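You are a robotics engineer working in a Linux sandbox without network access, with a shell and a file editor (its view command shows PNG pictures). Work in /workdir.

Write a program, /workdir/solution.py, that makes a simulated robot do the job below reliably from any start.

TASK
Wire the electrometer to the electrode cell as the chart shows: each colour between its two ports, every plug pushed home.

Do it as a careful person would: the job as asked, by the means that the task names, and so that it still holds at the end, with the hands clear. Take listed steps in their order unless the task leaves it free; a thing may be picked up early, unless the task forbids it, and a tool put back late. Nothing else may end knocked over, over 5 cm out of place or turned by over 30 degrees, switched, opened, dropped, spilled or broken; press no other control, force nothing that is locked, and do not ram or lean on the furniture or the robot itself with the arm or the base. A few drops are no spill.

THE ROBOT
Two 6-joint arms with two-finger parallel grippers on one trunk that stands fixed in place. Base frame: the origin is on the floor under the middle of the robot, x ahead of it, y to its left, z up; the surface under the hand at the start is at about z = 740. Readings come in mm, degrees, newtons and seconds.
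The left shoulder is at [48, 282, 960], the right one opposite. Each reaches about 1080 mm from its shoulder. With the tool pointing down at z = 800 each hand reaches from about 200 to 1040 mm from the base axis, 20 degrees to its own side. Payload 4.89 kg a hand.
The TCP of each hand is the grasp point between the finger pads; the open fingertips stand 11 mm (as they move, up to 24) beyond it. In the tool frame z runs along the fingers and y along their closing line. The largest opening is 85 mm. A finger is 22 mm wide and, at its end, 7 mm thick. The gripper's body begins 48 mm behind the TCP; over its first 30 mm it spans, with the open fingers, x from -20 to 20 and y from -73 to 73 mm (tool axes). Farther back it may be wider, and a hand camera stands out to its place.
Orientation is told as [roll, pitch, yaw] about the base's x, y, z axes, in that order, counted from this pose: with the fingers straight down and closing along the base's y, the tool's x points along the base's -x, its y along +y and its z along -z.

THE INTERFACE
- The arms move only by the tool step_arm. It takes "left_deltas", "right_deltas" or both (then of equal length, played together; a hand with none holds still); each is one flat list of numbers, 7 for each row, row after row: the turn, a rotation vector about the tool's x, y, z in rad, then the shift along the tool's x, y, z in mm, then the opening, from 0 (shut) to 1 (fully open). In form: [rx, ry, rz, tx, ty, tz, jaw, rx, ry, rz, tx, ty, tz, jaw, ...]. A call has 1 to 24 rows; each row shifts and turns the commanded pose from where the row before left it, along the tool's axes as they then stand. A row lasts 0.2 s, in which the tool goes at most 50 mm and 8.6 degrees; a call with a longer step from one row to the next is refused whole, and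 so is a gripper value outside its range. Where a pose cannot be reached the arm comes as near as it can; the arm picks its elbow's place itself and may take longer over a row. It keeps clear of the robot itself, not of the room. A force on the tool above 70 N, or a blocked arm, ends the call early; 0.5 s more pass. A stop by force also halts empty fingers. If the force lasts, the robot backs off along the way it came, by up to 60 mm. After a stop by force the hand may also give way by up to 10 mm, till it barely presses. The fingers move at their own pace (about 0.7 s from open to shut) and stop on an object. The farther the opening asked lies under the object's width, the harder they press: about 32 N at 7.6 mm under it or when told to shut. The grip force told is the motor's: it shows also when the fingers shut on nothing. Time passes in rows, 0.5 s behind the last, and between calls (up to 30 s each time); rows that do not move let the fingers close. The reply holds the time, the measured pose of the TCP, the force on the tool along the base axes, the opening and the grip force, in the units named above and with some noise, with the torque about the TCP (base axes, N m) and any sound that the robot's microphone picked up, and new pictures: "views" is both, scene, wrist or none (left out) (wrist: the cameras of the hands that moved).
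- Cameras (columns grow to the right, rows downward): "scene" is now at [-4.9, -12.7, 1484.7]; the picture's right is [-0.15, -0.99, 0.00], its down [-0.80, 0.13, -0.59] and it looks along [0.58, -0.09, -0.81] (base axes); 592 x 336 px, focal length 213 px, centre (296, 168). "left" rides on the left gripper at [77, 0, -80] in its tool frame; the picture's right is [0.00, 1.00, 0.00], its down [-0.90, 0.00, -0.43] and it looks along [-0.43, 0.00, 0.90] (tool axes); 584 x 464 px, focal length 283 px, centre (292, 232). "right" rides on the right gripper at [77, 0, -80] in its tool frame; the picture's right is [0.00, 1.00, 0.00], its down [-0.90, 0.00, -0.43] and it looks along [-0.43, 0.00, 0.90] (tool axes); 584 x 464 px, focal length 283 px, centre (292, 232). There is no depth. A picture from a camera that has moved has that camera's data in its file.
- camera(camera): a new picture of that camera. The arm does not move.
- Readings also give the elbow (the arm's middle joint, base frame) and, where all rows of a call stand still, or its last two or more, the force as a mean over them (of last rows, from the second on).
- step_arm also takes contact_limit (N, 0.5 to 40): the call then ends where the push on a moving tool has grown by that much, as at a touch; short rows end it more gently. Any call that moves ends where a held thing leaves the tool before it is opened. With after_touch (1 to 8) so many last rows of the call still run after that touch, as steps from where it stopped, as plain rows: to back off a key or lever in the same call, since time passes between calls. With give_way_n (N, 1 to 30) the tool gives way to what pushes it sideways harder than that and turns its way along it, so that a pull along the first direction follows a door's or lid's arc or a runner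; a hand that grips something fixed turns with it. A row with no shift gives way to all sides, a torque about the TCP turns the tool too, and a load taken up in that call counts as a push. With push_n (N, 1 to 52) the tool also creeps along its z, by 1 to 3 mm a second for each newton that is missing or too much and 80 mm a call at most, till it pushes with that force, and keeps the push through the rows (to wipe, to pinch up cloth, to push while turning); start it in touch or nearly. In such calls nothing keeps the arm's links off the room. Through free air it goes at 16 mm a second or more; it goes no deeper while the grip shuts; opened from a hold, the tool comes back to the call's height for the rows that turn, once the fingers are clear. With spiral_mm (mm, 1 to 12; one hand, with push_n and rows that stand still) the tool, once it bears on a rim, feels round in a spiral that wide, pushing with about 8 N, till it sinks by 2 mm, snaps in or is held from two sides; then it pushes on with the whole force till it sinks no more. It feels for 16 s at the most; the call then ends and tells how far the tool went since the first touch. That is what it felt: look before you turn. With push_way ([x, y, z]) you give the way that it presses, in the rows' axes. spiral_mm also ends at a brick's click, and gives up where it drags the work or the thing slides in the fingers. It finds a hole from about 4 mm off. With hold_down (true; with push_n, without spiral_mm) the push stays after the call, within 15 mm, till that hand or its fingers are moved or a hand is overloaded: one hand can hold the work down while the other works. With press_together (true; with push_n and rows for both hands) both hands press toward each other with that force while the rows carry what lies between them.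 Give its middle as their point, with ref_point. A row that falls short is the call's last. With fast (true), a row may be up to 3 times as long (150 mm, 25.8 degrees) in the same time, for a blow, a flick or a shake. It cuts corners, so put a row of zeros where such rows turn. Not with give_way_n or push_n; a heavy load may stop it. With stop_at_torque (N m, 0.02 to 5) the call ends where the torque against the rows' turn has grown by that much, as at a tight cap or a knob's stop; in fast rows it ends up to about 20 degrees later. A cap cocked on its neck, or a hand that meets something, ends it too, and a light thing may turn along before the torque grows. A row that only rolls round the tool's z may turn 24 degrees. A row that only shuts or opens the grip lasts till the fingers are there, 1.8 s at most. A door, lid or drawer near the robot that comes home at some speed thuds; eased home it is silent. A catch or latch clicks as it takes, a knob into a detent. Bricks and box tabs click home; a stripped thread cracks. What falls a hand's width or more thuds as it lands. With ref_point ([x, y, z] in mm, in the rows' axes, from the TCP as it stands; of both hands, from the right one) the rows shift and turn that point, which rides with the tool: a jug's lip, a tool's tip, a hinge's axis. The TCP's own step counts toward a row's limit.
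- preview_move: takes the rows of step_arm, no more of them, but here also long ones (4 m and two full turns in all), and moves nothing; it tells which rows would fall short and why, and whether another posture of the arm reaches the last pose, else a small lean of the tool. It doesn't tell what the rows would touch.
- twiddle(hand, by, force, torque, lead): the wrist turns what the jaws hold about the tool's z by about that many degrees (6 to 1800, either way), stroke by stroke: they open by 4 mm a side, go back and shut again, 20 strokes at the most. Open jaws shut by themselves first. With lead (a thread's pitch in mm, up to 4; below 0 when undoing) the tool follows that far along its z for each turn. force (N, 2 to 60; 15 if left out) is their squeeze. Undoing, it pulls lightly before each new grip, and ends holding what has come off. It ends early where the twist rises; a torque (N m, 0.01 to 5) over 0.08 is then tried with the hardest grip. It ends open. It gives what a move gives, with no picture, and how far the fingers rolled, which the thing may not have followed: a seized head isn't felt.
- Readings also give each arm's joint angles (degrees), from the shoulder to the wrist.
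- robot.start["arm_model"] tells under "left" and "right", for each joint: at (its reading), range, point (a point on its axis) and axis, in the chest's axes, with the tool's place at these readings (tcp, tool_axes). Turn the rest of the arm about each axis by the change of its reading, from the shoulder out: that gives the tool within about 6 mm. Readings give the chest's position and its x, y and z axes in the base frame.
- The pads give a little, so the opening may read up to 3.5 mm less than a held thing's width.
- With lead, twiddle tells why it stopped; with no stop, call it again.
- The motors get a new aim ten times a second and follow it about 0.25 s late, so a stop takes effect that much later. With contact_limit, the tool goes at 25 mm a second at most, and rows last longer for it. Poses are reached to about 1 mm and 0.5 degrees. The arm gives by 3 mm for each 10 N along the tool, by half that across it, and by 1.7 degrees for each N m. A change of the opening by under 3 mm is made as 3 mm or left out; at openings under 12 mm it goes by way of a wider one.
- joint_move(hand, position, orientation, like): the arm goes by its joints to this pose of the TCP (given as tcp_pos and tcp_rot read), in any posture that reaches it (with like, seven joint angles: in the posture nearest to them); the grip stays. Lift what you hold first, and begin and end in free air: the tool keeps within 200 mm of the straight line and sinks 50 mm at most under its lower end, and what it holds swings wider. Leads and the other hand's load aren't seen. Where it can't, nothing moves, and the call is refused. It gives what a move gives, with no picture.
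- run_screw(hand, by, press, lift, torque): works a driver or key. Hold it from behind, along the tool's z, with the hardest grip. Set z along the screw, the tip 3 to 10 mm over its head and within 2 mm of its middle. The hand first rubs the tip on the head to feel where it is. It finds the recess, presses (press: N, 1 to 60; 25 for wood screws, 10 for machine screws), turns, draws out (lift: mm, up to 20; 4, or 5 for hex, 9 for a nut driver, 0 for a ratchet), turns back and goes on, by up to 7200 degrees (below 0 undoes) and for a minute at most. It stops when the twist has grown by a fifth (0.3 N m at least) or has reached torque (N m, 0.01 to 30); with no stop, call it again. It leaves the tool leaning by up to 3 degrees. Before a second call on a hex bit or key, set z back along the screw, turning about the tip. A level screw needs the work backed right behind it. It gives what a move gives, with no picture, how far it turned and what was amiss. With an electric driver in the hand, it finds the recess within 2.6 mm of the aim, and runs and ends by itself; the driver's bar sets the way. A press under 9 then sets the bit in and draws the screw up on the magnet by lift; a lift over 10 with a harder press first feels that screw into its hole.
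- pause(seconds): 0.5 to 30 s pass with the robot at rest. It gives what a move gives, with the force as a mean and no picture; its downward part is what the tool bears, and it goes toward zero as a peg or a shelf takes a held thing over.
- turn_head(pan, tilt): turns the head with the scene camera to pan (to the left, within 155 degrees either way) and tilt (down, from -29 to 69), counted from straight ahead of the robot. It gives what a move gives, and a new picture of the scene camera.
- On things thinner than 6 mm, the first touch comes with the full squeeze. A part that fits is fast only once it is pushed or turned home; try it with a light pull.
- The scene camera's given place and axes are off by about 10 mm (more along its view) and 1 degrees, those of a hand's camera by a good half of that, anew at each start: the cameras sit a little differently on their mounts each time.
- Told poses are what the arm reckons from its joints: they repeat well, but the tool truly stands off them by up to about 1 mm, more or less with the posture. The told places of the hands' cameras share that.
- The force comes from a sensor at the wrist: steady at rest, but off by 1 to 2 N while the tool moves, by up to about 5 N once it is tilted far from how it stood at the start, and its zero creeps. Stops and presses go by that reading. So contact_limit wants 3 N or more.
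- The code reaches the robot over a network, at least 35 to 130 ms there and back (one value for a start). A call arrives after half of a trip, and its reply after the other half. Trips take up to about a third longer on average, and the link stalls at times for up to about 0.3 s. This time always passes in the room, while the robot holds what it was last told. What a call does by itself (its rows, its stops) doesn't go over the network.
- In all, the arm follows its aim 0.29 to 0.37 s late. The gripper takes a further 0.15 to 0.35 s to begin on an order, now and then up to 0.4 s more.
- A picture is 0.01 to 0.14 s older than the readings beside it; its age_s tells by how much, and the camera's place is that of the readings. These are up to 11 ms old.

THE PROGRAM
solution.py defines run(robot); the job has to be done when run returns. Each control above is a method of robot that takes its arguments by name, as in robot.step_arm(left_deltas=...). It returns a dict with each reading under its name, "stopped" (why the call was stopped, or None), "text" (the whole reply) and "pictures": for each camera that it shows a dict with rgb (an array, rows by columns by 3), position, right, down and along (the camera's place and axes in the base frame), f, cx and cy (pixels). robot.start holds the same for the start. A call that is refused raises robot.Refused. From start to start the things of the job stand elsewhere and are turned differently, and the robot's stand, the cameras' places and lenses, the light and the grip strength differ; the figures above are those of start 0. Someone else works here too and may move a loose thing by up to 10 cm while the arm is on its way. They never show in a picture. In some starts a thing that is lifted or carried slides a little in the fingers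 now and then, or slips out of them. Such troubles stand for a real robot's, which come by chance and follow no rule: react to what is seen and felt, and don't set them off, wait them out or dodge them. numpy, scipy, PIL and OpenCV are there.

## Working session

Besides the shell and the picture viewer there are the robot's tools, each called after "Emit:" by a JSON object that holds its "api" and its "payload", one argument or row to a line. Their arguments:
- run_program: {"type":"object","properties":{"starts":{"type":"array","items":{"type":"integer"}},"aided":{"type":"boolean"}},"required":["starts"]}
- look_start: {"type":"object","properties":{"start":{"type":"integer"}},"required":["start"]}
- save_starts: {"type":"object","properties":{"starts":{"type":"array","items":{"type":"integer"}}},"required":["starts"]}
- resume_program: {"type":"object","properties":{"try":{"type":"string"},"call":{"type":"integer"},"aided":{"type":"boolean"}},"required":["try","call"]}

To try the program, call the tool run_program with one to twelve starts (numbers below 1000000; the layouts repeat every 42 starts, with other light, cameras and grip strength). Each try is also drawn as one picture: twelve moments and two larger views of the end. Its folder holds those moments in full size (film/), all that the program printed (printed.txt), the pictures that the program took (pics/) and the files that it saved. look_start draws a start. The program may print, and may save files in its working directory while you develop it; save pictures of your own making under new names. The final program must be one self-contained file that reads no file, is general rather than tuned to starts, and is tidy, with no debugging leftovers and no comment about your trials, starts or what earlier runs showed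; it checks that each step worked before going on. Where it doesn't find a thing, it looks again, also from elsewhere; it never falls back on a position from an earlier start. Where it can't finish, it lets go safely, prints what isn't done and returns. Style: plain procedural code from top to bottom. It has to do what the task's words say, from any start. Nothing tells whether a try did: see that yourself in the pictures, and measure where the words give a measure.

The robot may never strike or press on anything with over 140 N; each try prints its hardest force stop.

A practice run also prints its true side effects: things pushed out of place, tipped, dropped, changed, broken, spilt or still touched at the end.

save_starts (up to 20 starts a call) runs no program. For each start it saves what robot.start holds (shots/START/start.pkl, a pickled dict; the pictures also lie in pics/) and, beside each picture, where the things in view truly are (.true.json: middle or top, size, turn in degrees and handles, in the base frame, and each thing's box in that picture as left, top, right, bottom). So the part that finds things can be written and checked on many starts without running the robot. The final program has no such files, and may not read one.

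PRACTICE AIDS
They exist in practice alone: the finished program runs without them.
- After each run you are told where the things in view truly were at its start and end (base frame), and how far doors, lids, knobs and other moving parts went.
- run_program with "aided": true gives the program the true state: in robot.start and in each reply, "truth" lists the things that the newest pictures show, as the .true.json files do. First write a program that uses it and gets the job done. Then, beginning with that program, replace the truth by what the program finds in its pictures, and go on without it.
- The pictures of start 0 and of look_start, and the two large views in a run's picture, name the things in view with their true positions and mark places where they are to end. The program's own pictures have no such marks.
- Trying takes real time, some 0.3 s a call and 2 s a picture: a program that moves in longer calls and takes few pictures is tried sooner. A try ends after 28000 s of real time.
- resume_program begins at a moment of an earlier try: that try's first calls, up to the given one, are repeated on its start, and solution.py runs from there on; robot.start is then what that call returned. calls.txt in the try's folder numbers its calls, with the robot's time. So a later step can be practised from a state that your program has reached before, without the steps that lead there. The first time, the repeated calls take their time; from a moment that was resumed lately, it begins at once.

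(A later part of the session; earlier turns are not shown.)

View /workdir/v/a.png

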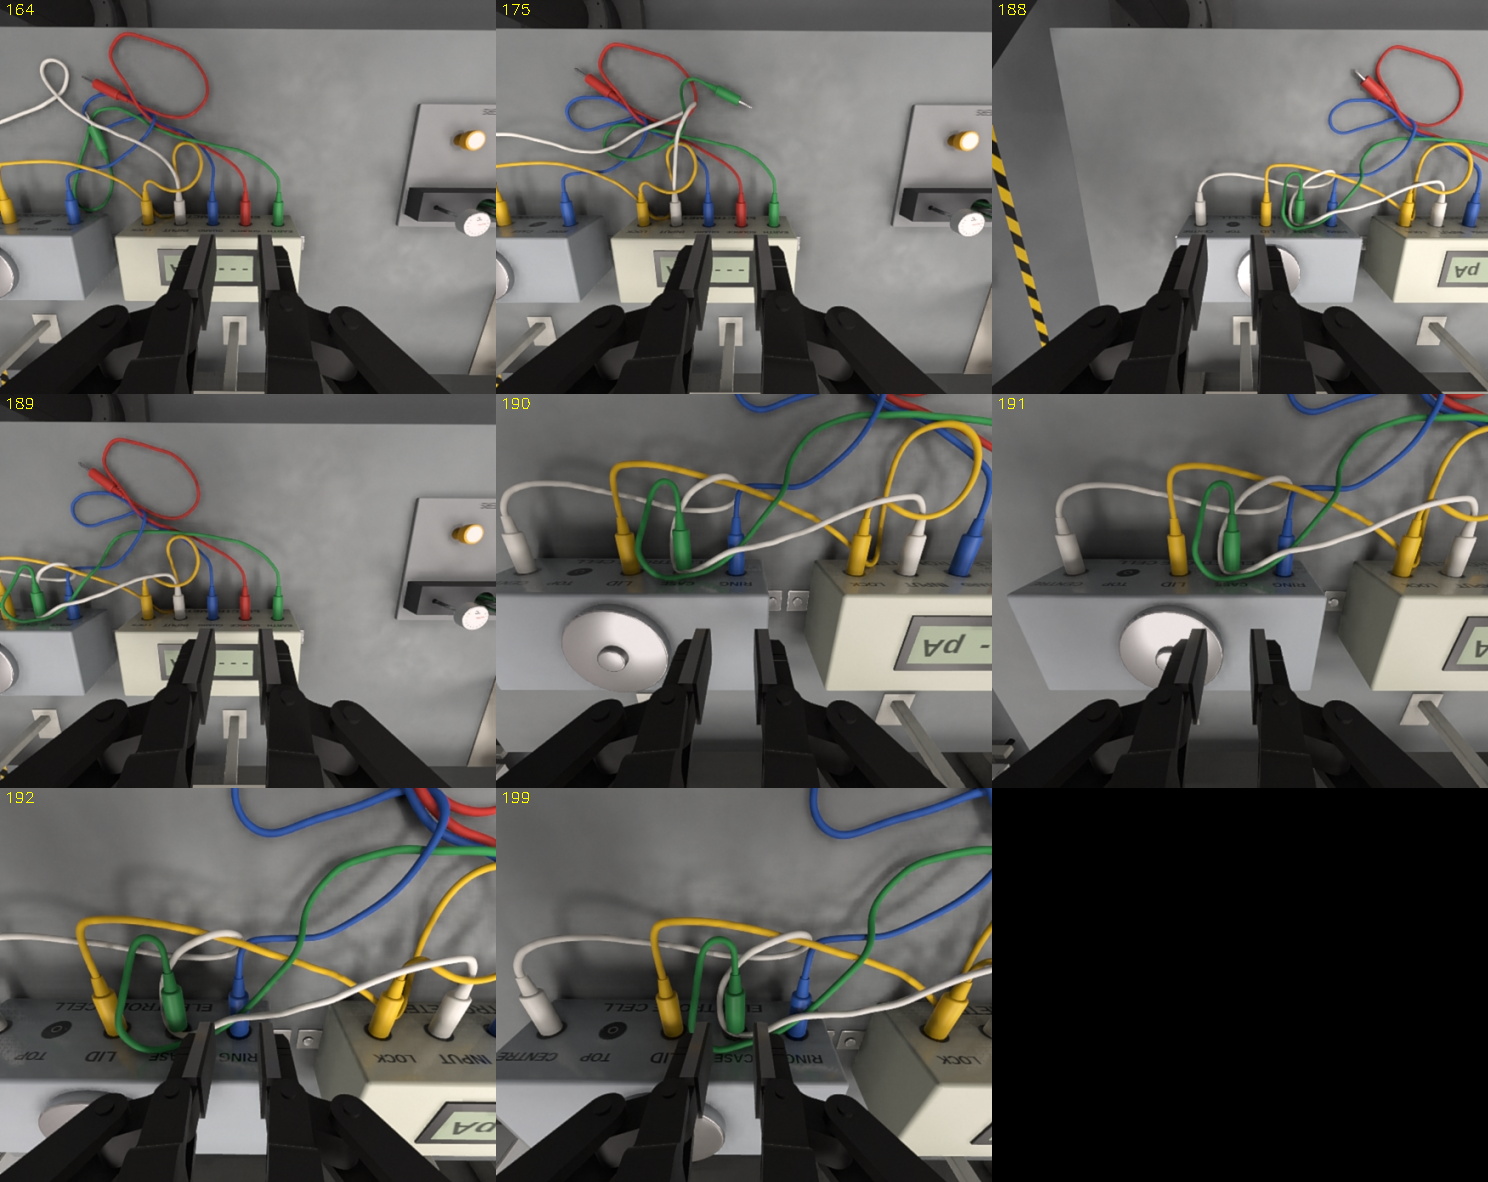

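```bash
cd /workdir && wc -l src/*.py && cat src/a_head.py src/b_geom.py
```

```text
   69 src/a_head.py
  308 src/b_geom.py
  130 src/c_find.py
   83 src/d_chart.py
  216 src/e_see.py
  216 src/f_plan.py
  220 src/g_act.py
   47 src/harness.py
   54 src/z_run.py
 1343 total
"""Wire the electrometer to the electrode cell as the chart shows.

One hand does the job.  It finds the two rows of ports, calibrates its camera on them, reads
the chart and the port labels, and then takes the plugs one by one from the bench to their ports.

Places are given in the bench frame, in mm: the origin is on the bench top, midway between the
two boxes and in the plane of their front panels; x points into the boxes, y to the left, z up.
A pose of the hand is (x, y, z, yaw, tilt, roll); at tilt > 0 the fingers point forward.
"""
from itertools import combinations, permutations, product
from types import SimpleNamespace

import cv2
import numpy as np
from scipy.ndimage import map_coordinates
from scipy.optimize import least_squares
from scipy.spatial import ConvexHull
from scipy.spatial.transform import Rotation

# The equipment.
PITCH = 43.0
PORT_Y = np.array([side * 135.0 - k * PITCH for side in (1, -1) for k in range(-2, 3)])
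PORT_Z = 38.0
PORT_RADIUS = 9.0
PLUG_RADIUS = 6.5
BODY_END = 16.0  # lengths along a plug count from the middle of its body
RELIEF_END = -28.0
PIN_END = 34.0
PIN_LENGTH = PIN_END - BODY_END
CORD_RADIUS = 2.0
CORD_LENGTH = 520.0
HOME_GAP = 2.0  # a plug that has snapped in and seems to stand out by no more than this is home
CREEP = 0.9  # a plug that comes out by more than this afterwards is pushed again
GAP_BIAS = 1.5  # how much deeper than it is a plug in a port seems from above
COLOURS = ("red", "green", "blue", "yellow", "white")
HUES = {"red": (2, 0.98), "green": (132, 0.52), "blue": (-138, 0.74), "yellow": (48, 0.88)}  # hue and strength
LABEL_RISE = 22.0
CHART_PLACE = np.array([207.0, 0.0, 232.0])  # where to look for the chart, which stands behind the boxes
CHART_DOWN = np.array([-0.196, 0.0, -0.981])
CHART_ROW = 43.3
CHART_LINE = 159.0
WORD_OFFSET = 67.0  # from the end of a line on the chart to the middle of its word
BOX_END = 243.0
BENCH_EDGE = -240.0
MAP_CORNER = np.array([-270.0, -420.0])
MAP_SIZE = (890, 330)

# The robot.
BENCH_HEIGHT = 740.0
FULL_OPENING = 85.0
GRIP_OPENING = 21.0
SQUEEZE = 5.0  # the opening asked for a plug: a full grip on it, and none on a cord should it slip out
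SNAG = 12.0  # the pull, in N, at which a cord counts as caught
TRAVEL_HEIGHT = 95.0
CARRY_HEIGHT = 62.0
HOVER = 42.0
STANDOFF = 8.0  # from the tip of a carried plug to its port
ROUNDS = 80
SEARCH = [(0, 0), (0, 4.5), (0, -4.5), (0, 9), (0, -9), (4, 0), (-4, 0)]  # where to feel for a port, aside and up
FINGERTIP = 23.5  # how far the nearly shut fingers stand beyond the TCP
TOOL_DOWN = np.diag([-1.0, 1.0, -1.0])
JOINTS = [0, 1, 3, 4, 5, 6]
X, Y, Z = np.eye(3)


class Stuck(Exception):
    """The job cannot be carried on."""


# ---------------------------------------------------------------- geometry and motion

def heading(yaw):
    return np.array([np.cos(np.radians(yaw)), np.sin(np.radians(yaw)), 0.0])


def wrap(angle):
    return (angle + 180.0) % 360.0 - 180.0


def spin(yaw):
    return Rotation.from_euler("z", yaw, degrees=True).as_matrix()


def tool_axes(yaw, tilt, roll):
    return Rotation.from_euler("xyz", [roll, -tilt, yaw], degrees=True).as_matrix() @ TOOL_DOWN


def to_base(s, pose):
    return s.origin + spin(s.yaw) @ np.array(pose[:3], float), spin(s.yaw) @ tool_axes(*pose[3:])


def told_pose(reply, hand):
    roll, pitch, yaw = reply[hand + "_tcp_rot"]
    return np.array(reply[hand + "_tcp_pos"], float), tool_axes(yaw, -pitch, roll)


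def hand_place(s):
    """The measured place and axes of the tool in the bench frame."""
    place, axes = told_pose(s.reply, s.hand)
    return spin(-s.yaw) @ (place - s.origin), spin(-s.yaw) @ axes


def hand_pose(s):
    place, axes = hand_place(s)
    roll, pitch, yaw = Rotation.from_matrix(axes @ TOOL_DOWN).as_euler("xyz", degrees=True)
    return np.r_[place, s.pose[3] + wrap(yaw - s.pose[3]), -pitch, roll]


def hand_force(s):
    return spin(-s.yaw) @ np.array(s.reply[s.hand + "_wrist_force"], float)


def grip_width(s):
    return s.reply[s.hand + "_grip_width"]


def take_hand(s, hand):
    """Make this hand the one that the moves are for."""
    s.hand = hand
    s.aim = told_pose(s.reply, hand)
    s.opening = min(grip_width(s), FULL_OPENING)
    s.pose = np.zeros(6)
    s.pose = hand_pose(s)


def set_frame(s, shift, turn):
    """Move the bench frame by a shift and a turn given in its present axes."""
    s.origin = s.origin + spin(s.yaw) @ shift
    s.yaw += turn
    s.pose = np.r_[spin(-turn) @ (s.pose[:3] - shift), s.pose[3] - turn, s.pose[4:]]


def move(s, *poses, opening=None, pace=45.0, rest=0, look=False, touching=False, trim=0.4, **options):
    """Go through the poses at pace mm a row, then stand still for rest rows.

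    Returns whether the hand went all the way.  With look, s.view is a new picture.  Unless the hand
    is touching, the share trim of the arm's drift is made up for in the next move.
    """
    if opening is not None:
        s.opening = opening
    path = []
    for pose in poses:
        way = np.array(pose, float) - s.pose
        count = int(max(1, np.ceil(np.linalg.norm(way[:3]) / pace), np.ceil(np.linalg.norm(way[3:]) / 7.5)))
        path += [s.pose + way * (k + 1) / count for k in range(count)]
        s.pose = path[-1]
    path += [s.pose] * rest
    for first in range(0, len(path), 24):
        rows = []
        for pose in path[first:first + 24]:
            place, axes = to_base(s, pose)
            rows += [*Rotation.from_matrix(s.aim[1].T @ axes).as_rotvec(), *(s.aim[1].T @ (place - s.aim[0])),
                     s.opening / FULL_OPENING]
            s.aim = place, axes
        if look and first + 24 >= len(path):
            options["views"] = "wrist"
        s.reply = s.robot.step_arm(**{s.hand + "_deltas": [float(v) for v in rows]}, **options)
        s.heard += [line for line in s.reply["text"].splitlines() if line.startswith("heard")]
        if any("rip" in sound.replace(",", " ").split() for sound in s.heard[-1:]):
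            s.heard = []
            raise Stuck("a cord has torn")
        cut_short = s.reply["stopped"] or "out of reach" in s.reply["text"]
        if cut_short:
            break
    place, axes = told_pose(s.reply, s.hand)
    miss = place - s.aim[0]
    twist = Rotation.from_matrix(s.aim[1].T @ axes).as_rotvec()
    arrived = not cut_short and (touching or (np.linalg.norm(miss) < 4 and np.linalg.norm(twist) < 0.03))
    if not arrived:
        s.aim = place, axes
        s.pose = hand_pose(s)
    elif not touching:
        miss, twist = np.clip(miss, -2, 2), np.clip(twist, -0.01, 0.01)
        s.aim = s.aim[0] + trim * miss, s.aim[1] @ Rotation.from_rotvec(trim * twist).as_matrix()
    if look:
        pictures = s.reply.get("pictures") or {}
        if s.hand not in pictures:
            pictures = s.robot.camera(camera=s.hand)["pictures"]
        s.picture = pictures[s.hand]
        s.view = make_view(s, s.picture, s.mount)
        s.view.hidden = finger_mask(s, s.view)
    return arrived


def solve_arm(s, pose, angles):
    """Joint angles that give the pose, beginning from these, and how far they miss it."""
    model = s.robot.start["arm_model"][s.hand]
    place, axes = to_base(s, pose)
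    place = place - s.robot.start["chest position"]
    angles = np.array(angles, float)
    for _ in range(40):
        turned, shifted, hinges, pivots = np.eye(3), np.zeros(3), [], []
        for joint, change in zip(JOINTS, np.radians(angles - model["at"])[JOINTS]):
            axis, point = np.array(model["axis"][joint]), np.array(model["point"][joint])
            hinges.append(turned @ axis)
            pivots.append(turned @ point + shifted)
            step = cv2.Rodrigues(axis * change)[0]
            shifted = shifted + turned @ (point - step @ point)
            turned = turned @ step
        tcp = turned @ model["tcp"] + shifted
        twist = Rotation.from_matrix(axes @ np.array(model["tool_axes"]) @ turned.T).as_rotvec()
        error = np.r_[place - tcp, 200 * twist]
        if np.linalg.norm(error) < 0.5:
            break
        jacobian = np.r_[np.cross(hinges, tcp - np.array(pivots)).T, 200 * np.array(hinges).T]
        change = np.linalg.solve(jacobian.T @ jacobian + 100 * np.eye(6), jacobian.T @ error)
        angles[JOINTS] += np.degrees(change * min(1.0, 0.4 / np.abs(change).max()))
    return angles, np.linalg.norm(error)


def within_reach(s, pose):
    """The pose with its yaw counted the way that the wrist can turn, or None if out of reach."""
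    model = s.robot.start["arm_model"][s.hand]
    angles, _ = solve_arm(s, [*pose[:3], 0.0, 0.0, 0.0], model["at"])
    sense = np.sign(model["axis"][6][2])
    wrist = wrap(angles[6] + sense * pose[3])
    pose = np.r_[pose[:3], sense * (wrist - angles[6]), pose[4:]]
    angles[6] = wrist
    angles, miss = solve_arm(s, pose, angles)
    low, high = np.array(model["range"])[JOINTS].T
    inside = np.all((angles[JOINTS] > low + 2) & (angles[JOINTS] < high - 2))
    return pose if miss < 1 and inside and 12 < angles[3] < 158 and angles[1] > -42 else None


def nearest_reachable(s, pose):
    """The pose, made more upright and brought toward the middle of the bench if the arm needs that."""
    for share, pull in product((1.0, 0.6, 0.0), (0.0, 0.15, 0.3, 0.5)):
        trial = np.array(pose, float)
        trial[4:] *= share
        trial[:2] += pull * (np.array([-60.0, 0.0]) - trial[:2])
        trial = within_reach(s, trial)
        if trial is not None:
            return trial
    return np.array(pose, float)


def drawn_back(pose, distance):
    """The pose moved back along the fingers."""
    return np.r_[pose[:3] - distance * tool_axes(*pose[3:])[:, 2], pose[3:]]


def ahead(pose, distance):
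    """The pose moved toward the panels."""
    return np.r_[pose[0] + distance, pose[1:]]


def rise_clear(s):
    """The poses that take the hand up and out of the leads."""
    return [drawn_back(s.pose, TRAVEL_HEIGHT - s.pose[2])] if s.pose[2] < TRAVEL_HEIGHT - 5 else []


def shed_cord(s, twist):
    """Slacken a cord that hangs on the open hand, and twist the hand so that it springs off."""
    pull = hand_force(s)
    slack = s.pose[:3] + 70 * pull / max(np.linalg.norm(pull), 1.0)
    slack = np.r_[min(slack[0], -70), slack[1], max(slack[2], 65), s.pose[3], 0, 0]
    note(s, "shed", pull=pull, slack=slack)
    move(s, np.r_[slack[:2], max(s.pose[2], slack[2]), slack[3:]], slack, contact_limit=SNAG)
    for turn in (twist, -twist):
        move(s, nearest_reachable(s, slack + (0, 0, 0, turn, 0, 0)), contact_limit=SNAG)


def look_from(s, pose, opening=None, wary=False):
    """A picture from this pose or one near it; the hand first rises clear of the leads.

    A wary hand goes slowly, and feels for cords that hang on it.
    """
    guard, detour = {"contact_limit": SNAG} if wary else {}, []
    for twist in (40, -70, 100, -40, 70, -100):
        if move(s, *rise_clear(s), *detour, nearest_reachable(s, pose), opening=opening, rest=1, look=True, **guard):
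            break
        if wary and s.reply["stopped"]:
            shed_cord(s, twist)
        elif detour:
            break
        else:
            detour = [[-70, -60, 190, 0, 0, 0]]
    else:
        raise Stuck("a cord hangs on the hand")
    return s.view


# ---------------------------------------------------------------- pictures

def make_view(s, picture, mount=np.zeros(6)):
    """A picture with its camera in the bench frame; mount corrects the camera's place and turn."""
    axes = spin(-s.yaw) @ np.column_stack([picture["right"], picture["down"], picture["along"]])
    return SimpleNamespace(rgb=np.asarray(picture["rgb"], np.float32), f=picture["f"],
                           centre=np.array([picture["cx"], picture["cy"]]) - 0.5,
                           eye=spin(-s.yaw) @ (picture["position"] - s.origin) + axes @ mount[:3],
                           axes=axes @ cv2.Rodrigues(mount[3:])[0])


def project(view, points):
    local = (points - view.eye) @ view.axes
    return view.centre + view.f * local[..., :2] / np.maximum(local[..., 2:], 1e-3)


def hand_size(back, opening):
    """Half the depth and half the width of the hand, so far back from its fingertips."""
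    return (np.interp(back, [0, 38, 42, 68, 72, 105, 110], [11, 11, 15, 15, 20, 20, 45]),
            opening / 2 + np.interp(back, [0, 7, 30, 45, 55, 68, 90], [7, 14, 16, 33, 37, 44, 55]))


def finger_mask(s, view):
    """The pixels of a fresh picture that the hand hides."""
    place, axes = hand_place(s)
    mask = np.zeros(view.rgb.shape[:2], np.uint8)
    for side, backs in product((1, -1), ((-0.5, 7, 30), (30, 45, 55), (55, 68, 90))):
        corners = []
        for back in backs:
            depth, width = hand_size(back, grip_width(s))
            inner = grip_width(s) / 2 - 0.5 if back < 60 else 0.0
            corners += [(x, side * y, FINGERTIP - back) for x in (-depth - 1, depth + 1) for y in (inner, width + 1.5)]
        cv2.fillConvexPoly(mask, cv2.convexHull(np.int32(project(view, place + np.array(corners) @ axes.T))), 1)
    return mask > 0


def plane_map(view, corner, across, down):
    """The homography from the pixels of a plane, spanned by two steps from a corner, to the picture."""
    lens = np.array([[view.f, 0, view.centre[0]], [0, view.f, view.centre[1]], [0, 0, 1]])
    return lens @ view.axes.T @ np.column_stack([across, down, corner - view.eye])


def flatten(view, image, corner, across, down, size, outside=0):
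    """The image as it falls on a plane, size = (columns, rows) steps large."""
    return cv2.warpPerspective(image, plane_map(view, np.asarray(corner, float), across, down), size,
                               flags=cv2.INTER_LINEAR | cv2.WARP_INVERSE_MAP, borderValue=(outside,) * 4)


def blur(image, sigma):
    return cv2.GaussianBlur(image, (0, 0), sigma)


def shifted(image, columns, rows):
    """The image's values so many columns and rows away from each pixel."""
    return cv2.warpAffine(image, np.array([[1.0, 0, columns], [0, 1.0, rows]]), image.shape[::-1],
                          flags=cv2.INTER_NEAREST | cv2.WARP_INVERSE_MAP)


def peaks(score, spacing, least):
    """Rows and columns of the local maxima, the highest first."""
    rows, columns = np.nonzero((score == cv2.dilate(score, np.ones((spacing, spacing)))) & (score > least))
    order = np.argsort(-score[rows, columns])
    return list(zip(rows[order], columns[order]))


def find_discs(view, corner, across, down, size, radius):
    """The middles of the dark discs of this radius (in steps) on a plane."""
    grey = flatten(view, view.rgb.mean(axis=2), corner, across, down, size)
    level = np.log(blur(grey, 1.0) + 8)
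    slope_v, slope_u = np.gradient(level)
    strength = np.hypot(slope_u, slope_v) + 0.025
    v, u = np.mgrid[-int(radius) - 5:int(radius) + 6, -int(radius) - 5:int(radius) + 6]
    ring = np.exp(-(np.hypot(u, v) - radius) ** 2 / 4.5)
    ring /= ring.sum() * np.maximum(np.hypot(u, v), 1)
    score = cv2.filter2D(slope_u / strength, -1, ring * u) + cv2.filter2D(slope_v / strength, -1, ring * v)
    angles = np.linspace(0, 2 * np.pi, 64, endpoint=False)[:, None]
    terms = np.hstack([np.cos(angles), np.sin(angles), angles ** 0, np.cos(2 * angles), np.sin(2 * angles)])
    found = []
    for row, column in peaks(score, int(2 * radius) | 1, 0.25)[:24]:
        middle, rim = np.array([column, row], float), radius
        for _ in range(3):
            radii = rim + np.linspace(-4, 4, 33)
            rays = map_coordinates(level, [middle[1] + np.sin(angles) * radii, middle[0] + np.cos(angles) * radii], order=1)
            rise = np.clip(np.gradient(rays, axis=1), 0, None) ** 3 + 1e-12
            edge = (rise * radii).sum(axis=1) / rise.sum(axis=1)
            weight = np.ones(len(edge))
            for _ in range(4):
                fit = np.linalg.lstsq(terms * weight[:, None], edge * weight, rcond=None)[0]
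                weight = 1 / np.sqrt(1 + ((terms @ fit - edge) / 0.4) ** 2)
            middle, rim = middle + fit[:2], fit[2]
        if np.percentile(np.abs(terms @ fit - edge), 85) < 1.0 and abs(rim / radius - 1) < 0.2:
            found.append(corner + middle[0] * across + middle[1] * down)
    return np.array(found).reshape(-1, 3)
```

```bash
cd /workdir && cat src/g_act.py src/z_run.py src/harness.py
```

```text
# ---------------------------------------------------------------- handling the leads

def close_on(s, grip, squeeze=SQUEEZE):
    """Lower the open fingers onto a grip and close them; returns whether they got down."""
    down = move(s, drawn_back(grip.pose, HOVER), grip.pose, opening=grip.opening, pace=6, touching=True, contact_limit=10)
    if not down and s.pose[2] > grip.pose[2] + 4.5:
        return False
    move(s, grip.pose if down else drawn_back(s.pose, 0.5), opening=squeeze, rest=2, touching=True)
    return True


def holds_plug(s):
    """Whether the fingers hold a plug, and no cord beside it."""
    return 11.0 < grip_width(s) < 13.4


def holds_anything(s):
    return grip_width(s) > s.opening + 1.5


def let_go(s, opening=GRIP_OPENING):
    move(s, s.pose, opening=opening, rest=2, touching=True)


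def take_plug(s, plug, grip, firm):
    """Look at the plug again from close by, grip it, firmly if asked and possible, and draw it from under any cord.

    Returns whether it is held.
    """
    look_from(s, drawn_back(grip.pose, HOVER), GRIP_OPENING)
    chart = map_bench(s.view)
    seen = fit_plug(chart, plug.colour, plug.place, plug.yaw)
    note(s, "hover", colour=plug.colour, was=(plug.place, plug.yaw), now=(seen.place, seen.yaw), score=seen.score)
    better = None
    if seen.score > 0.55:
        plug.place, plug.yaw = seen.place, seen.yaw
        merge_maps(s, s.charts + [chart])
        better = first_reachable(s, sorted(plug_grips(s, plug), key=lambda other: other.cost - 25 * (firm and other.firm)))
    first_try = all(np.linalg.norm(grip.pose[:3] - failed[:3]) > 20 for failed in s.failed)
    if not better or (first_try and better.cost > grip.cost + 40) or abs(better.pose[3] - grip.pose[3]) > 30:
        s.failed.append(grip.pose)
        return False
    note(s, "grip", pose=better.pose, cost=better.cost, cover=better.cover)
    s.failed.append(better.pose)
    if not (close_on(s, better) and holds_plug(s)):
        return False
    place, axes = hand_place(s)
    s.held = SimpleNamespace(offset=axes.T @ (plug.place - place) * (1, 0, 1), tilt=better.pose[4], firm=better.firm)
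    withdrawn = s.pose + np.r_[4 * Z - 42 * heading(plug.yaw), 0, 0, 0]
    over_pin = sample(s.clutter, along_plug(plug.place, plug.yaw, np.arange(23.0, PIN_END, 2), [-5, 5])).max(axis=0).min() > 0.45
    over_body = foreign_colour(s, plug.colour, along_plug(plug.place, plug.yaw, np.arange(0.0, 24, 2))) > 0.4
    if (over_pin or over_body) and clearance(withdrawn, GRIP_OPENING, obstacles_near(s, withdrawn[:3], plug)) > 0:
        move(s, s.pose + np.r_[4 * Z, 0, 0, 0], withdrawn, contact_limit=SNAG)
    return holds_plug(s)


def holding_pose(s, place, yaw):
    """The pose of the hand that brings the held plug to this place and yaw."""
    return np.r_[place - tool_axes(yaw, s.held.tilt, 0) @ s.held.offset, yaw, s.held.tilt, 0]


def haul(s, *poses, limit=SNAG):
    """Take a held lead through the poses; where a cord catches, stop and slacken it.  Returns whether it got there."""
    start = s.pose
    arrived = move(s, *poses, pace=32, contact_limit=limit)
    if not arrived and s.reply["stopped"] and holds_anything(s):
        note(s, "caught", force=hand_force(s), pose=s.pose)
        back = (start - s.pose)[:2]
        move(s, s.pose + np.r_[back * min(1.0, 30 / (np.linalg.norm(back) + 1)), 0, 0, 0, 0], contact_limit=limit)
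    return arrived


def carry(s, place, yaw, limit=SNAG):
    """Lift the held plug over the others, and bring it to this place and yaw."""
    goal = holding_pose(s, place, yaw)
    turned = within_reach(s, goal)
    goal = goal if turned is None else turned
    height = goal[2] + CARRY_HEIGHT - place[2]
    lifted = drawn_back(s.pose, height - s.pose[2])
    clear = np.r_[min(lifted[0], -60), lifted[1], height, lifted[3], goal[4:]]
    clear[:2] = nearest_reachable(s, clear)[:2]
    return haul(s, lifted, clear, np.r_[goal[:2], height, goal[3:]], goal, limit=limit) and holds_plug(s)


def lay_down(s, colour, place, yaw):
    """Put the held plug down at a clear spot near this place."""
    spot, yaw = free_spot(s, colour, place, np.clip(yaw, -90, 90) * np.array([1, 0.6, 0.2]), 25)
    note(s, "lay", spot=spot, turn=yaw)
    if holds_anything(s):
        carry(s, spot + 8 * Z, yaw)
    if holds_anything(s):
        low = np.r_[min(s.pose[0], -70), s.pose[1], holding_pose(s, spot, yaw)[2] + 0.5, s.pose[3:]]
        move(s, np.r_[low[:2], s.pose[2:]], low, pace=6, contact_limit=5)
    let_go(s)


def pull_cord(s, colour, end, grip, rise):
    """Draw a plug that cannot be taken into the open by its cord: back along the cord, then up and to a clear spot.

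    A cord that is taken together with others is only drawn back.
    """
    s.failed.append(grip.pose)
    look_from(s, drawn_back(grip.pose, HOVER), grip.opening)
    note(s, "cord", pose=grip.pose, length=grip.length, opening=grip.opening)
    if close_on(s, grip, 0.0) and holds_anything(s):
        low = drawn_back(s.pose, 6)
        drawn = low - np.r_[(45 if grip.alone else 80) * heading(grip.forward), 0, 0, 0]
        drawn[0] = min(drawn[0], max(low[0], -70))
        poses = [low, drawn if clearance(drawn, 4, obstacles_near(s, drawn[:3])) > 0 else low]
        if grip.alone:
            handle = grip.length - RELIEF_END
            spot, yaw = free_spot(s, colour, end, grip.forward + np.array([0, -30, 30, -60, 60]), 50, handle)
            note(s, "lay", spot=spot, turn=yaw)
            high = drawn_back(poses[-1], rise)
            high[0] = min(high[0], -70)
            goal = (spot - handle * heading(yaw)).clip((BENCH_EDGE + 10, -380, 0), (-80, 350, 10))
            goal = np.r_[goal[:2], low[2], low[3] + yaw - grip.forward, 0, 0]
            poses += [high, np.r_[goal[:2], high[2], goal[3:]], goal]
        if not haul(s, *poses, limit=8):
            move(s, np.r_[s.pose[:2], min(s.pose[2], FINGERTIP + 50), s.pose[3:]], pace=6, contact_limit=8)
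    let_go(s, grip.opening)


def resistance(s, *poses):
    """Go through the poses with the held plug; returns the force with which the port or the panel pushes back."""
    move(s, *poses, pace=7, rest=1, touching=True)
    note(s, "press", force=hand_force(s) - s.rest_force, pose=s.pose)
    return (s.rest_force - hand_force(s))[0]


def rocked(pose, pivot, turn):
    """The pose tilted about a point."""
    return np.r_[pivot + tool_axes(0, turn, 0) @ TOOL_DOWN @ (pose[:3] - pivot), pose[3], pose[4] + turn, pose[5]]


def enter_port(s, port):
    """Feel for the port with the pin of the held plug, and rock the plug till the pin slides half way in.

    Returns whether it did.
    """
    start, slack = s.pose, 1.5 * min(s.setbacks[port], 3)
    for aside, up in SEARCH:
        lined_up = start + (0, aside, up, 0, 0, 0)
        if resistance(s, np.r_[start[0], s.pose[1:]], lined_up, ahead(lined_up, STANDOFF + 6)) < 10:
            break
    else:
        return False
    half_way = ahead(lined_up, STANDOFF + PIN_LENGTH / 2 + 0.5)
    if resistance(s, half_way) < 9.5 + slack:
        return True
    nose_up, nose_down = np.arange(4, 31 - start[4], 4), -np.arange(4, 13 + start[4], 4)[:4]
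    for turn in np.r_[nose_down, nose_up] if up < 0 else np.r_[nose_up, nose_down]:
        if resistance(s, rocked(half_way, s.ports[port] + 5 * X, turn)) < 5.5 + slack:
            return True
    return False


def push_home(s, port, distance):
    """Push the held plug, whose pin is in the port, about so far till it snaps in; returns whether it was resisted."""
    start = s.pose
    for beyond in (4, 7, 10):
        went = move(s, ahead(start, distance + beyond), pace=5, touching=True, contact_limit=30)
        force = (s.rest_force - hand_force(s))[0]
        note(s, "push", gap=start[0] + distance - hand_place(s)[0][0], force=hand_force(s) - s.rest_force, heard=list(s.heard))
        if any("snap" in sound for sound in s.heard):
            s.allowed[port] = HOME_GAP
        if not went or force > (16 if s.heard else 21):
            break
    return force > 15


def release(s):
    """Stop pushing and open the fingers."""
    move(s, np.r_[hand_place(s)[0] - 0.5 * X, s.pose[3:]], opening=GRIP_OPENING, rest=3, touching=True)


def connect(s, port):
    """Bring the held plug to its port and push it in; returns whether it is in."""
    before = seat(s, port) - (PIN_LENGTH + STANDOFF) * X
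    if not carry(s, before, 0, SNAG + 4 * min(s.setbacks[port], 3)):
        return False
    move(s, s.pose, rest=1, trim=0.9)
    note(s, "inhand", held=s.held.__dict__, port=port, colour=s.wiring[port])
    outside, s.rest_force, s.heard = s.pose, hand_force(s), []
    if not (enter_port(s, port) and holds_plug(s)):
        move(s, ahead(s.pose, -PIN_LENGTH), ahead(outside, -15), pace=10)
        return False
    s.gaps[port], s.allowed[port] = 0.0, -np.inf
    push_home(s, port, PIN_LENGTH / 2 - 0.5)
    release(s)
    return True


def move_plug(s, plug, grip, port):
    """Take a plug to its port; without a port or a firm grip, or if it will not go in, take it to a clear spot."""
    if not take_plug(s, plug, grip, firm=port is not None):
        if s.opening == SQUEEZE:
            let_go(s)
    elif port is None or not s.held.firm:
        lay_down(s, plug.colour, plug.place, plug.yaw)
    elif not connect(s, port):
        s.setbacks[port] += 1
        lay_down(s, plug.colour, hand_place(s)[0] * (1, 1, 0) + PLUG_RADIUS * Z, wrap(s.pose[3]))


def push_again(s, port):
    """Take hold of a plug that stands out of its port or has not snapped in, and push it home."""
    s.setbacks[port] += 1
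    gap = s.gaps[port]
    pose = np.r_[seat(s, port) - (gap + 6) * X + (5 - FINGERTIP) * tool_axes(0, 8, 0)[:, 2], 0, 8, 0]
    look_from(s, drawn_back(pose, HOVER), GRIP_OPENING)
    s.rest_force, s.heard = hand_force(s), []
    if close_on(s, SimpleNamespace(pose=pose, opening=GRIP_OPENING)):
        if not holds_anything(s):
            del s.gaps[port]
        elif holds_plug(s) and push_home(s, port, gap) and not s.heard and gap < HOME_GAP + 0.5 * s.setbacks[port]:
            s.allowed[port] = max(gap + CREEP, HOME_GAP)
    release(s)


# ---------------------------------------------------------------- the job

def open_ports(s):
    return [port for port in s.wiring if s.gaps.get(port, np.inf) > s.allowed[port]]


def wire_up(s):
    """Look, do the most promising step, and so on till every plug is seen to be home."""
    idle = 0
    for _ in range(ROUNDS):
        survey(s, aside=(0, 40, -40)[idle % 3])
        if not open_ports(s):
            return
        steps = list_steps(s)
        if min((step[0] for step in steps), default=np.inf) > 65:
            look_closer(s)
            steps = list_steps(s)
        idle = 0 if steps else idle + 1
        if idle > 3:
            break
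        if steps:
            cost, action, arguments = min(steps, key=lambda step: step[0])
            note(s, "step", action=action.__name__, cost=cost, what=arguments, steps=steps)
            action(s, *arguments)
    raise Stuck("no way was found to go on")


def hands_off(s):
    """Put down what the hand still holds, and raise it clear of the leads."""
    take_hand(s, s.hand)
    if 1.5 < grip_width(s) < 16 and s.pose[0] < -PIN_END - 8:
        move(s, np.r_[s.pose[:2], FINGERTIP, s.pose[3:]], opening=SQUEEZE, pace=6, contact_limit=5)
    let_go(s)
    move(s, drawn_back(s.pose, max(0.0, 2 * TRAVEL_HEIGHT - s.pose[2])), contact_limit=SNAG)


def run(robot):
    s = SimpleNamespace(robot=robot, reply=robot.start, hand=None, mount=np.zeros(6), heard=[], wiring={}, gaps={},
                        loose=[], failed=[], setbacks=[0] * len(PORT_Y), allowed=[-np.inf] * len(PORT_Y))
    try:
        find_bench(s)
        calibrate(s)
        note(s, "cal")
        read_chart(s)
        wire_up(s)
    except (Stuck, robot.Refused) as trouble:
        left = [f"the {s.wiring[port]} plug for port {port + 1} from the left" for port in sorted(open_ports(s))]
        print(f"Not done, because {trouble}. Not home: {', '.join(left) or 'all plugs'}.")
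        if s.hand:
            hands_off(s)
    else:
        print("All ten plugs are home.")




# ======== development harness
import pickle, time, traceback
LOG=[]
def _short(v):
    if isinstance(v,SimpleNamespace):
        if hasattr(v,'colour'): return '%s@%s/%.0f'%(v.colour,v.place[:2].round().astype(int).tolist(),v.yaw)
        return 'grip(c%.0f t%.0f r%.0f l%.0f)'%(v.cost,v.pose[4],v.pose[5],v.lift)
    if isinstance(v,np.ndarray): return str(v.round(1).tolist())
    if isinstance(v,(tuple,list)): return '('+' '.join(_short(x) for x in v)+')'
    if isinstance(v,(float,np.floating)): return '%.2f'%v
    if callable(v): return v.__name__
    return str(v)
TXT=open('notes.txt','w')
def note(s,tag,**kw):
    if tag=='inhand': s.robot.camera(camera=s.hand)
    if tag=='step':
        kw['steps']=[_short(x) for x in sorted(kw['steps'],key=lambda x:x[0])[:12]]; kw['what']=_short(kw['what'])
        kw['loose']=[(p.colour,p.place.copy(),p.yaw,p.score) for p in s.loose]; kw['gaps']=dict(s.gaps); kw['failed']=list(s.failed); kw['setbacks']=list(s.setbacks); kw['wiring']=s.wiring
    print(CALLS[0],'t%.0f'%s.reply['t'],tag,*['%s=%s'%(k,_short(v)) for k,v in kw.items() if k not in('steps','loose','failed','wiring','held','setbacks','gaps')],file=TXT,flush=True)
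    LOG.append(dict(kind='note',tag=tag,call=CALLS[0],origin=s.origin.copy(),yaw=s.yaw,mount=s.mount.copy(),ports=getattr(s,'ports',None),pic=LAST[0],**kw))
CALLS=[0]; LAST=[None]
class Spy:
    def __init__(self,robot):
        self._r=robot; self.start=robot.start; self.Refused=robot.Refused
        LOG.append(dict(kind='start',reply=self._slim(robot.start)))
    def _slim(self,r):
        r=dict(r)
        if r.get('pictures'):
            r['pictures']={k:{**v,'rgb':cv2.imencode('.png',np.asarray(v['rgb']))[1]} for k,v in r['pictures'].items()}
            LAST[0]=len(LOG)
        return r
    def __getattr__(self,name):
        def call(**kw):
            r=getattr(self._r,name)(**kw); CALLS[0]+=1
            LOG.append(dict(kind='call',name=name,call=CALLS[0],args=kw,reply=self._slim(r)))
            return r
        return call
_run=run
def run(robot):
    t0=time.time()
    try:
        _run(Spy(robot))
    finally:
        pickle.dump(LOG,open('log.pkl','wb'))
        print('real %.0f cpu %.0f'%(time.time()-t0,time.process_time()))
```

```bash
cd /workdir && cat src/e_see.py
```

```text
# ---------------------------------------------------------------- seeing the leads

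def cell(points):
    """Rows and columns of places in a map of the bench."""
    return np.moveaxis(np.asarray(points)[..., :2] - MAP_CORNER, -1, 0)


def sample(image, points):
    return map_coordinates(image, cell(points), order=1)


def along_plug(place, yaw, lengths, widths=(0.0,)):
    """A grid of points laid out along and across a heading."""
    lengths, widths = np.meshgrid(lengths, widths, indexing="ij")
    return place + lengths[..., None] * heading(yaw) + widths[..., None] * heading(yaw + 90)


def map_bench(view, height=PLUG_RADIUS):
    """How strongly each colour shows at each place of a level plane, in mm steps."""
    corner = np.r_[MAP_CORNER, height]
    x, y = np.mgrid[:MAP_SIZE[1], :MAP_SIZE[0]] + MAP_CORNER[:, None, None]
    ahead = (x - view.eye[0]) * view.axes[0, 2] + (y - view.eye[1]) * view.axes[1, 2] + (height - view.eye[2]) * view.axes[2, 2]
    shown = (flatten(view, np.float32(~view.hidden), corner, Y, X, MAP_SIZE) > 0.99) & (ahead > 0)
    seen = shown & (x < np.where((np.abs(y) > BOX_END + 30) | (np.abs(y) < 22), 25, 5))
    rgb = blur(flatten(view, view.rgb, corner, Y, X, MAP_SIZE), 0.6)
    on_top = seen & (x > BENCH_EDGE) & (x < -20) & (np.abs(y) < 400)
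    bench = np.median(rgb[on_top][::7], axis=0) + 1 if on_top.any() else np.full(3, 128.0)
    shade, grey = chroma(rgb / bench), np.float32(rgb / bench).mean(axis=2)
    plain = np.float32(seen & (np.abs(shade) < 0.2) & (x > BENCH_EDGE + 8))
    filling = (cv2.blur(plain * grey.clip(0, 1.3), (61, 61)) + 1e-3) / (cv2.blur(plain, (61, 61)) + 1e-3)
    ground = np.uint8(100 * np.where(plain, grey, filling).clip(0.3, 2.5))
    ground = blur(np.float32(cv2.dilate(cv2.medianBlur(ground, 51), np.ones((11, 11)))), 4) / 100
    shade /= (ground + grey) / 2
    tints = {}
    for colour, (hue, strength) in HUES.items():
        turned = shade * np.exp(-1j * np.radians(hue))
        tints[colour] = (turned.real - 1.2 * np.abs(turned.imag)) / strength
    headroom = np.clip(0.7 * (255 / bench.mean() / ground - 1), 0.15, 0.45)
    tints["white"] = (grey / ground - 1.04 - 3 * (np.abs(shade) - 0.14).clip(0)) / headroom
    tints = {colour: np.float32(tint.clip(0, 1) * seen) for colour, tint in tints.items()}
    return SimpleNamespace(eye=view.eye, height=height, seen=seen, tints=tints)


def onto(chart, points):
    """Where points in space show in a map."""
    return chart.eye + (points - chart.eye) * (chart.height - chart.eye[2]) / (points[..., 2:] - chart.eye[2])


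def plug_outline(chart, place, yaw, points):
    """How far inside a plug's outline, as the map shows it, these points of the map lie."""
    angles = np.linspace(0, 2 * np.pi, 12, endpoint=False)[:, None]
    circle = np.cos(angles) * heading(yaw + 90) + np.sin(angles) * Z
    depths = []
    for part in ((BODY_END, PLUG_RADIUS), (-BODY_END, PLUG_RADIUS)), ((-BODY_END, 4.5), (RELIEF_END, 3.0)):
        rims = onto(chart, np.vstack([place + length * heading(yaw) + radius * circle for length, radius in part]))
        sides = ConvexHull(rims[:, :2]).equations
        depths.append(-(points[:, :2] @ sides[:, :2].T + sides[:, 2]).max(axis=1))
    return np.maximum(*depths)


def fit_plug(chart, colour, place, yaw, front=27.0):
    """The plug of this colour that lies near this place and yaw, with a score of how well it shows.

    Only its part behind the length front counts.
    """
    plug = SimpleNamespace(colour=colour, place=np.array(place, float), yaw=yaw, score=0.0, chart=chart)
    others = [tint for name, tint in chart.tints.items() if name != colour]

    def misses(pose):
        depth = plug_outline(chart, np.r_[pose[:2], place[2]], pose[2], points) + np.tanh(pose[3])
        lack = 0.5 + 0.5 * np.tanh(depth / 1.3) - shown
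        return np.r_[lack * np.where(lack > 0, 1, 0.5), pose[3]]

    for _ in range(2):
        points = onto(chart, along_plug(plug.place, plug.yaw, np.arange(-27.0, front), np.arange(-13.0, 14))).reshape(-1, 3)
        depth = plug_outline(chart, plug.place, plug.yaw, points)
        clear = sample(chart.seen, points) & (sum(sample(tint, points) for tint in others) < 0.4)
        if np.mean(clear[depth > 0]) < 0.5 or np.mean(sample(chart.seen, points)[depth > 0]) < 0.8:
            return plug
        points = points[clear & (depth > -4.5)]
        shown = sample(chart.tints[colour], points)
        fit = least_squares(misses, np.r_[plug.place[:2], plug.yaw, 0], x_scale=[1, 1, 3, 1], ftol=1e-3, max_nfev=12)
        plug.place, plug.yaw = np.r_[fit.x[:2], place[2]], wrap(fit.x[2])
    depth = plug_outline(chart, plug.place, plug.yaw, points)
    shaded = 1.2 if colour == "white" else 0.0
    rim, around = (depth > 0.8 + shaded) & (depth < 3 + shaded), depth < -1.5
    plug.score = shown @ rim / max(rim.sum(), 1) - 0.6 * shown @ around / max(around.sum(), 1)
    return plug


def plug_stencil(yaw):
    """A filter that answers to a plug of this yaw seen from above."""
    x, y = np.mgrid[-34:35, -34:35]
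    length = x * heading(yaw)[0] + y * heading(yaw)[1]
    width = np.abs(y * heading(yaw)[0] - x * heading(yaw)[1])
    radius = np.interp(length, [-33, -32, RELIEF_END, -BODY_END - 1, -BODY_END, BODY_END + 1, BODY_END + 2],
                       [-9, 2, 3, 4.5, PLUG_RADIUS, PLUG_RADIUS, -1])
    inside = np.clip(radius - width + 0.5, 0, 1)
    return np.float32((2 * inside - ((width < 10.5) & (length > -32) & (length < 27))) / inside.sum())


STENCILS = [plug_stencil(yaw) for yaw in range(0, 360, 10)]


def find_plugs(chart, colour, seated=()):
    """All that looks like a plug of this colour on the bench, apart from those seated at the given places."""
    tint, plugs = chart.tints[colour].copy(), []

    def erase(place, yaw):
        corners = onto(chart, along_plug(place, yaw, [RELIEF_END, BODY_END + 3], [-PLUG_RADIUS, PLUG_RADIUS]))
        cv2.fillConvexPoly(tint, np.int32(cell(corners.reshape(4, 3)[[0, 1, 3, 2]])[::-1].T.round()), 0)

    for place in seated:
        erase(place, 0.0)
    for _ in range(5):
        _, peak, _, (column, row) = cv2.minMaxLoc(blur(tint, 4))
        if peak < 0.48:
            break
        patch = cv2.getRectSubPix(tint, (97, 97), (float(column), float(row)))
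        answers = np.array([cv2.matchTemplate(patch, stencil, cv2.TM_CCORR) for stencil in STENCILS])
        turn, down, across = np.unravel_index(np.argmax(answers), answers.shape)
        plug = fit_plug(chart, colour, np.r_[MAP_CORNER + (row + down - 14, column + across - 14), chart.height], 10.0 * turn)
        if plug.score > 0.55 and answers.max() > 0.35:
            plugs.append(plug)
            erase(plug.place, plug.yaw)
        cv2.circle(tint, (column, row), 7, 0, -1)
    return plugs


def broad_parts(tint):
    """What is left of a tint without the things as thin as a cord."""
    return cv2.morphologyEx(tint, cv2.MORPH_OPEN, cv2.getStructuringElement(cv2.MORPH_ELLIPSE, (9, 9)))


def merge_maps(s, charts):
    """Set the colours and the clutter on the bench, each place from the nearest map that shows it."""
    x, y = np.ogrid[:MAP_SIZE[1], :MAP_SIZE[0]]
    ranges = [np.where(c.seen, (x + MAP_CORNER[0] - c.eye[0]) ** 2 + (y + MAP_CORNER[1] - c.eye[1]) ** 2 + c.eye[2] ** 2, 1e9)
              for c in charts]
    nearest = np.argmin(ranges, axis=0)
    s.tints = {colour: np.choose(nearest, [c.tints[colour] for c in charts]) for colour in COLOURS}
    sheen = broad_parts(s.tints["white"])
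    s.tints["white"] -= sheen * (sheen < 0.85)
    s.clutter = blur(np.max(list(s.tints.values()), axis=0), 0.8)
    s.lumps = broad_parts(s.clutter)


def seat(s, port):
    """The place of a plug that is home in this port."""
    return s.ports[port] - BODY_END * X


def seat_gap(s, chart, port):
    """How far the plug in this port stands out, or None if no plug shows there."""
    plug = fit_plug(chart, s.wiring[port], seat(s, port) - 3 * X, 0.0, front=2.0)
    gap, aside, _ = seat(s, port) + GAP_BIAS * X - plug.place
    note(s, "gap", port=port, gap=gap, aside=aside, score=plug.score, turn=plug.yaw)
    return gap if plug.score > 0.5 and abs(aside) < 4 and abs(plug.yaw) < 15 and gap < PIN_LENGTH - 3 else None


def look_down_on(s, place):
    """A picture from straight above a place."""
    return look_from(s, [place[0] + 75, place[1], 150, 0, 0, 0])


def survey(s, aside=0.0):
    """Look the bench over: set s.gaps for the plugs in ports, and s.loose, the plugs on the bench."""
    sides = sorted((175, -175), key=lambda y: abs(y - s.pose[1]))
    views = []
    for y in sides:
        views.append(look_from(s, [-58 - abs(aside), y + aside, 250, 0, -10, 0], GRIP_OPENING, wary=bool(s.failed)))
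        note(s, "survey")
    raised = [map_bench(view, PORT_Z) for view in views] if s.gaps else []
    for port in list(s.gaps):
        gap = seat_gap(s, min(raised, key=lambda chart: abs(chart.eye[1] - PORT_Y[port])), port)
        if gap is None or gap > s.allowed[port]:
            gap = seat_gap(s, map_bench(look_down_on(s, (-70, PORT_Y[port])), PORT_Z), port)
        elif s.allowed[port] == HOME_GAP:
            s.allowed[port] = min(gap + CREEP, HOME_GAP)
        s.gaps[port] = gap
    s.gaps = {port: gap for port, gap in s.gaps.items() if gap is not None}
    s.charts = [map_bench(view) for view in views]
    merge_maps(s, s.charts)
    s.loose = []
    for colour in COLOURS:
        seated = [seat(s, port) - gap * X for port, gap in s.gaps.items() if s.wiring[port] == colour]
        sightings = [plug for chart in s.charts for plug in find_plugs(chart, colour, seated)] if len(seated) < 2 else []
        plugs = []
        for plug in sorted(sightings, key=lambda p: np.linalg.norm(p.place - p.chart.eye) / 500 - min(p.score, 0.9)):
            if all(np.abs(spin(-other.yaw) @ (plug.place - other.place) / (25, 8, 1)).max() > 1 for other in plugs):
                plugs.append(plug)
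        s.loose += plugs[:2 - len(seated)]


def look_closer(s):
    """Map the bench again from right above the loose plugs, where raised cords show in their true places."""
    for plug in s.loose[:4]:
        s.charts.append(map_bench(look_down_on(s, plug.place)))
        seen = fit_plug(s.charts[-1], plug.colour, plug.place, plug.yaw)
        if seen.score > 0.55:
            plug.place, plug.yaw = seen.place, seen.yaw
    merge_maps(s, s.charts)


def trace_cord(s, colour, place, yaw):
    """Places and headings at 5 mm steps along the cord that leaves a place toward this yaw."""
    tint, turns, path, unseen = blur(s.tints[colour], 1.2), np.arange(-30.0, 31.0, 5.0), [], 0
    while unseen < 6 and len(path) < CORD_LENGTH / 5:
        shown = np.array([sample(tint, along_plug(place, yaw + turn, np.arange(3.0, 16, 2))).mean() for turn in turns])
        yaw += turns[np.argmax(shown - np.abs(turns) / 300)]
        place = place + 5 * heading(yaw)
        unseen = 0 if sample(tint, place[None])[0] > 0.2 else unseen + 1
        path.append((np.r_[place[:2], CORD_RADIUS], yaw))
    return path[:len(path) - unseen]
```

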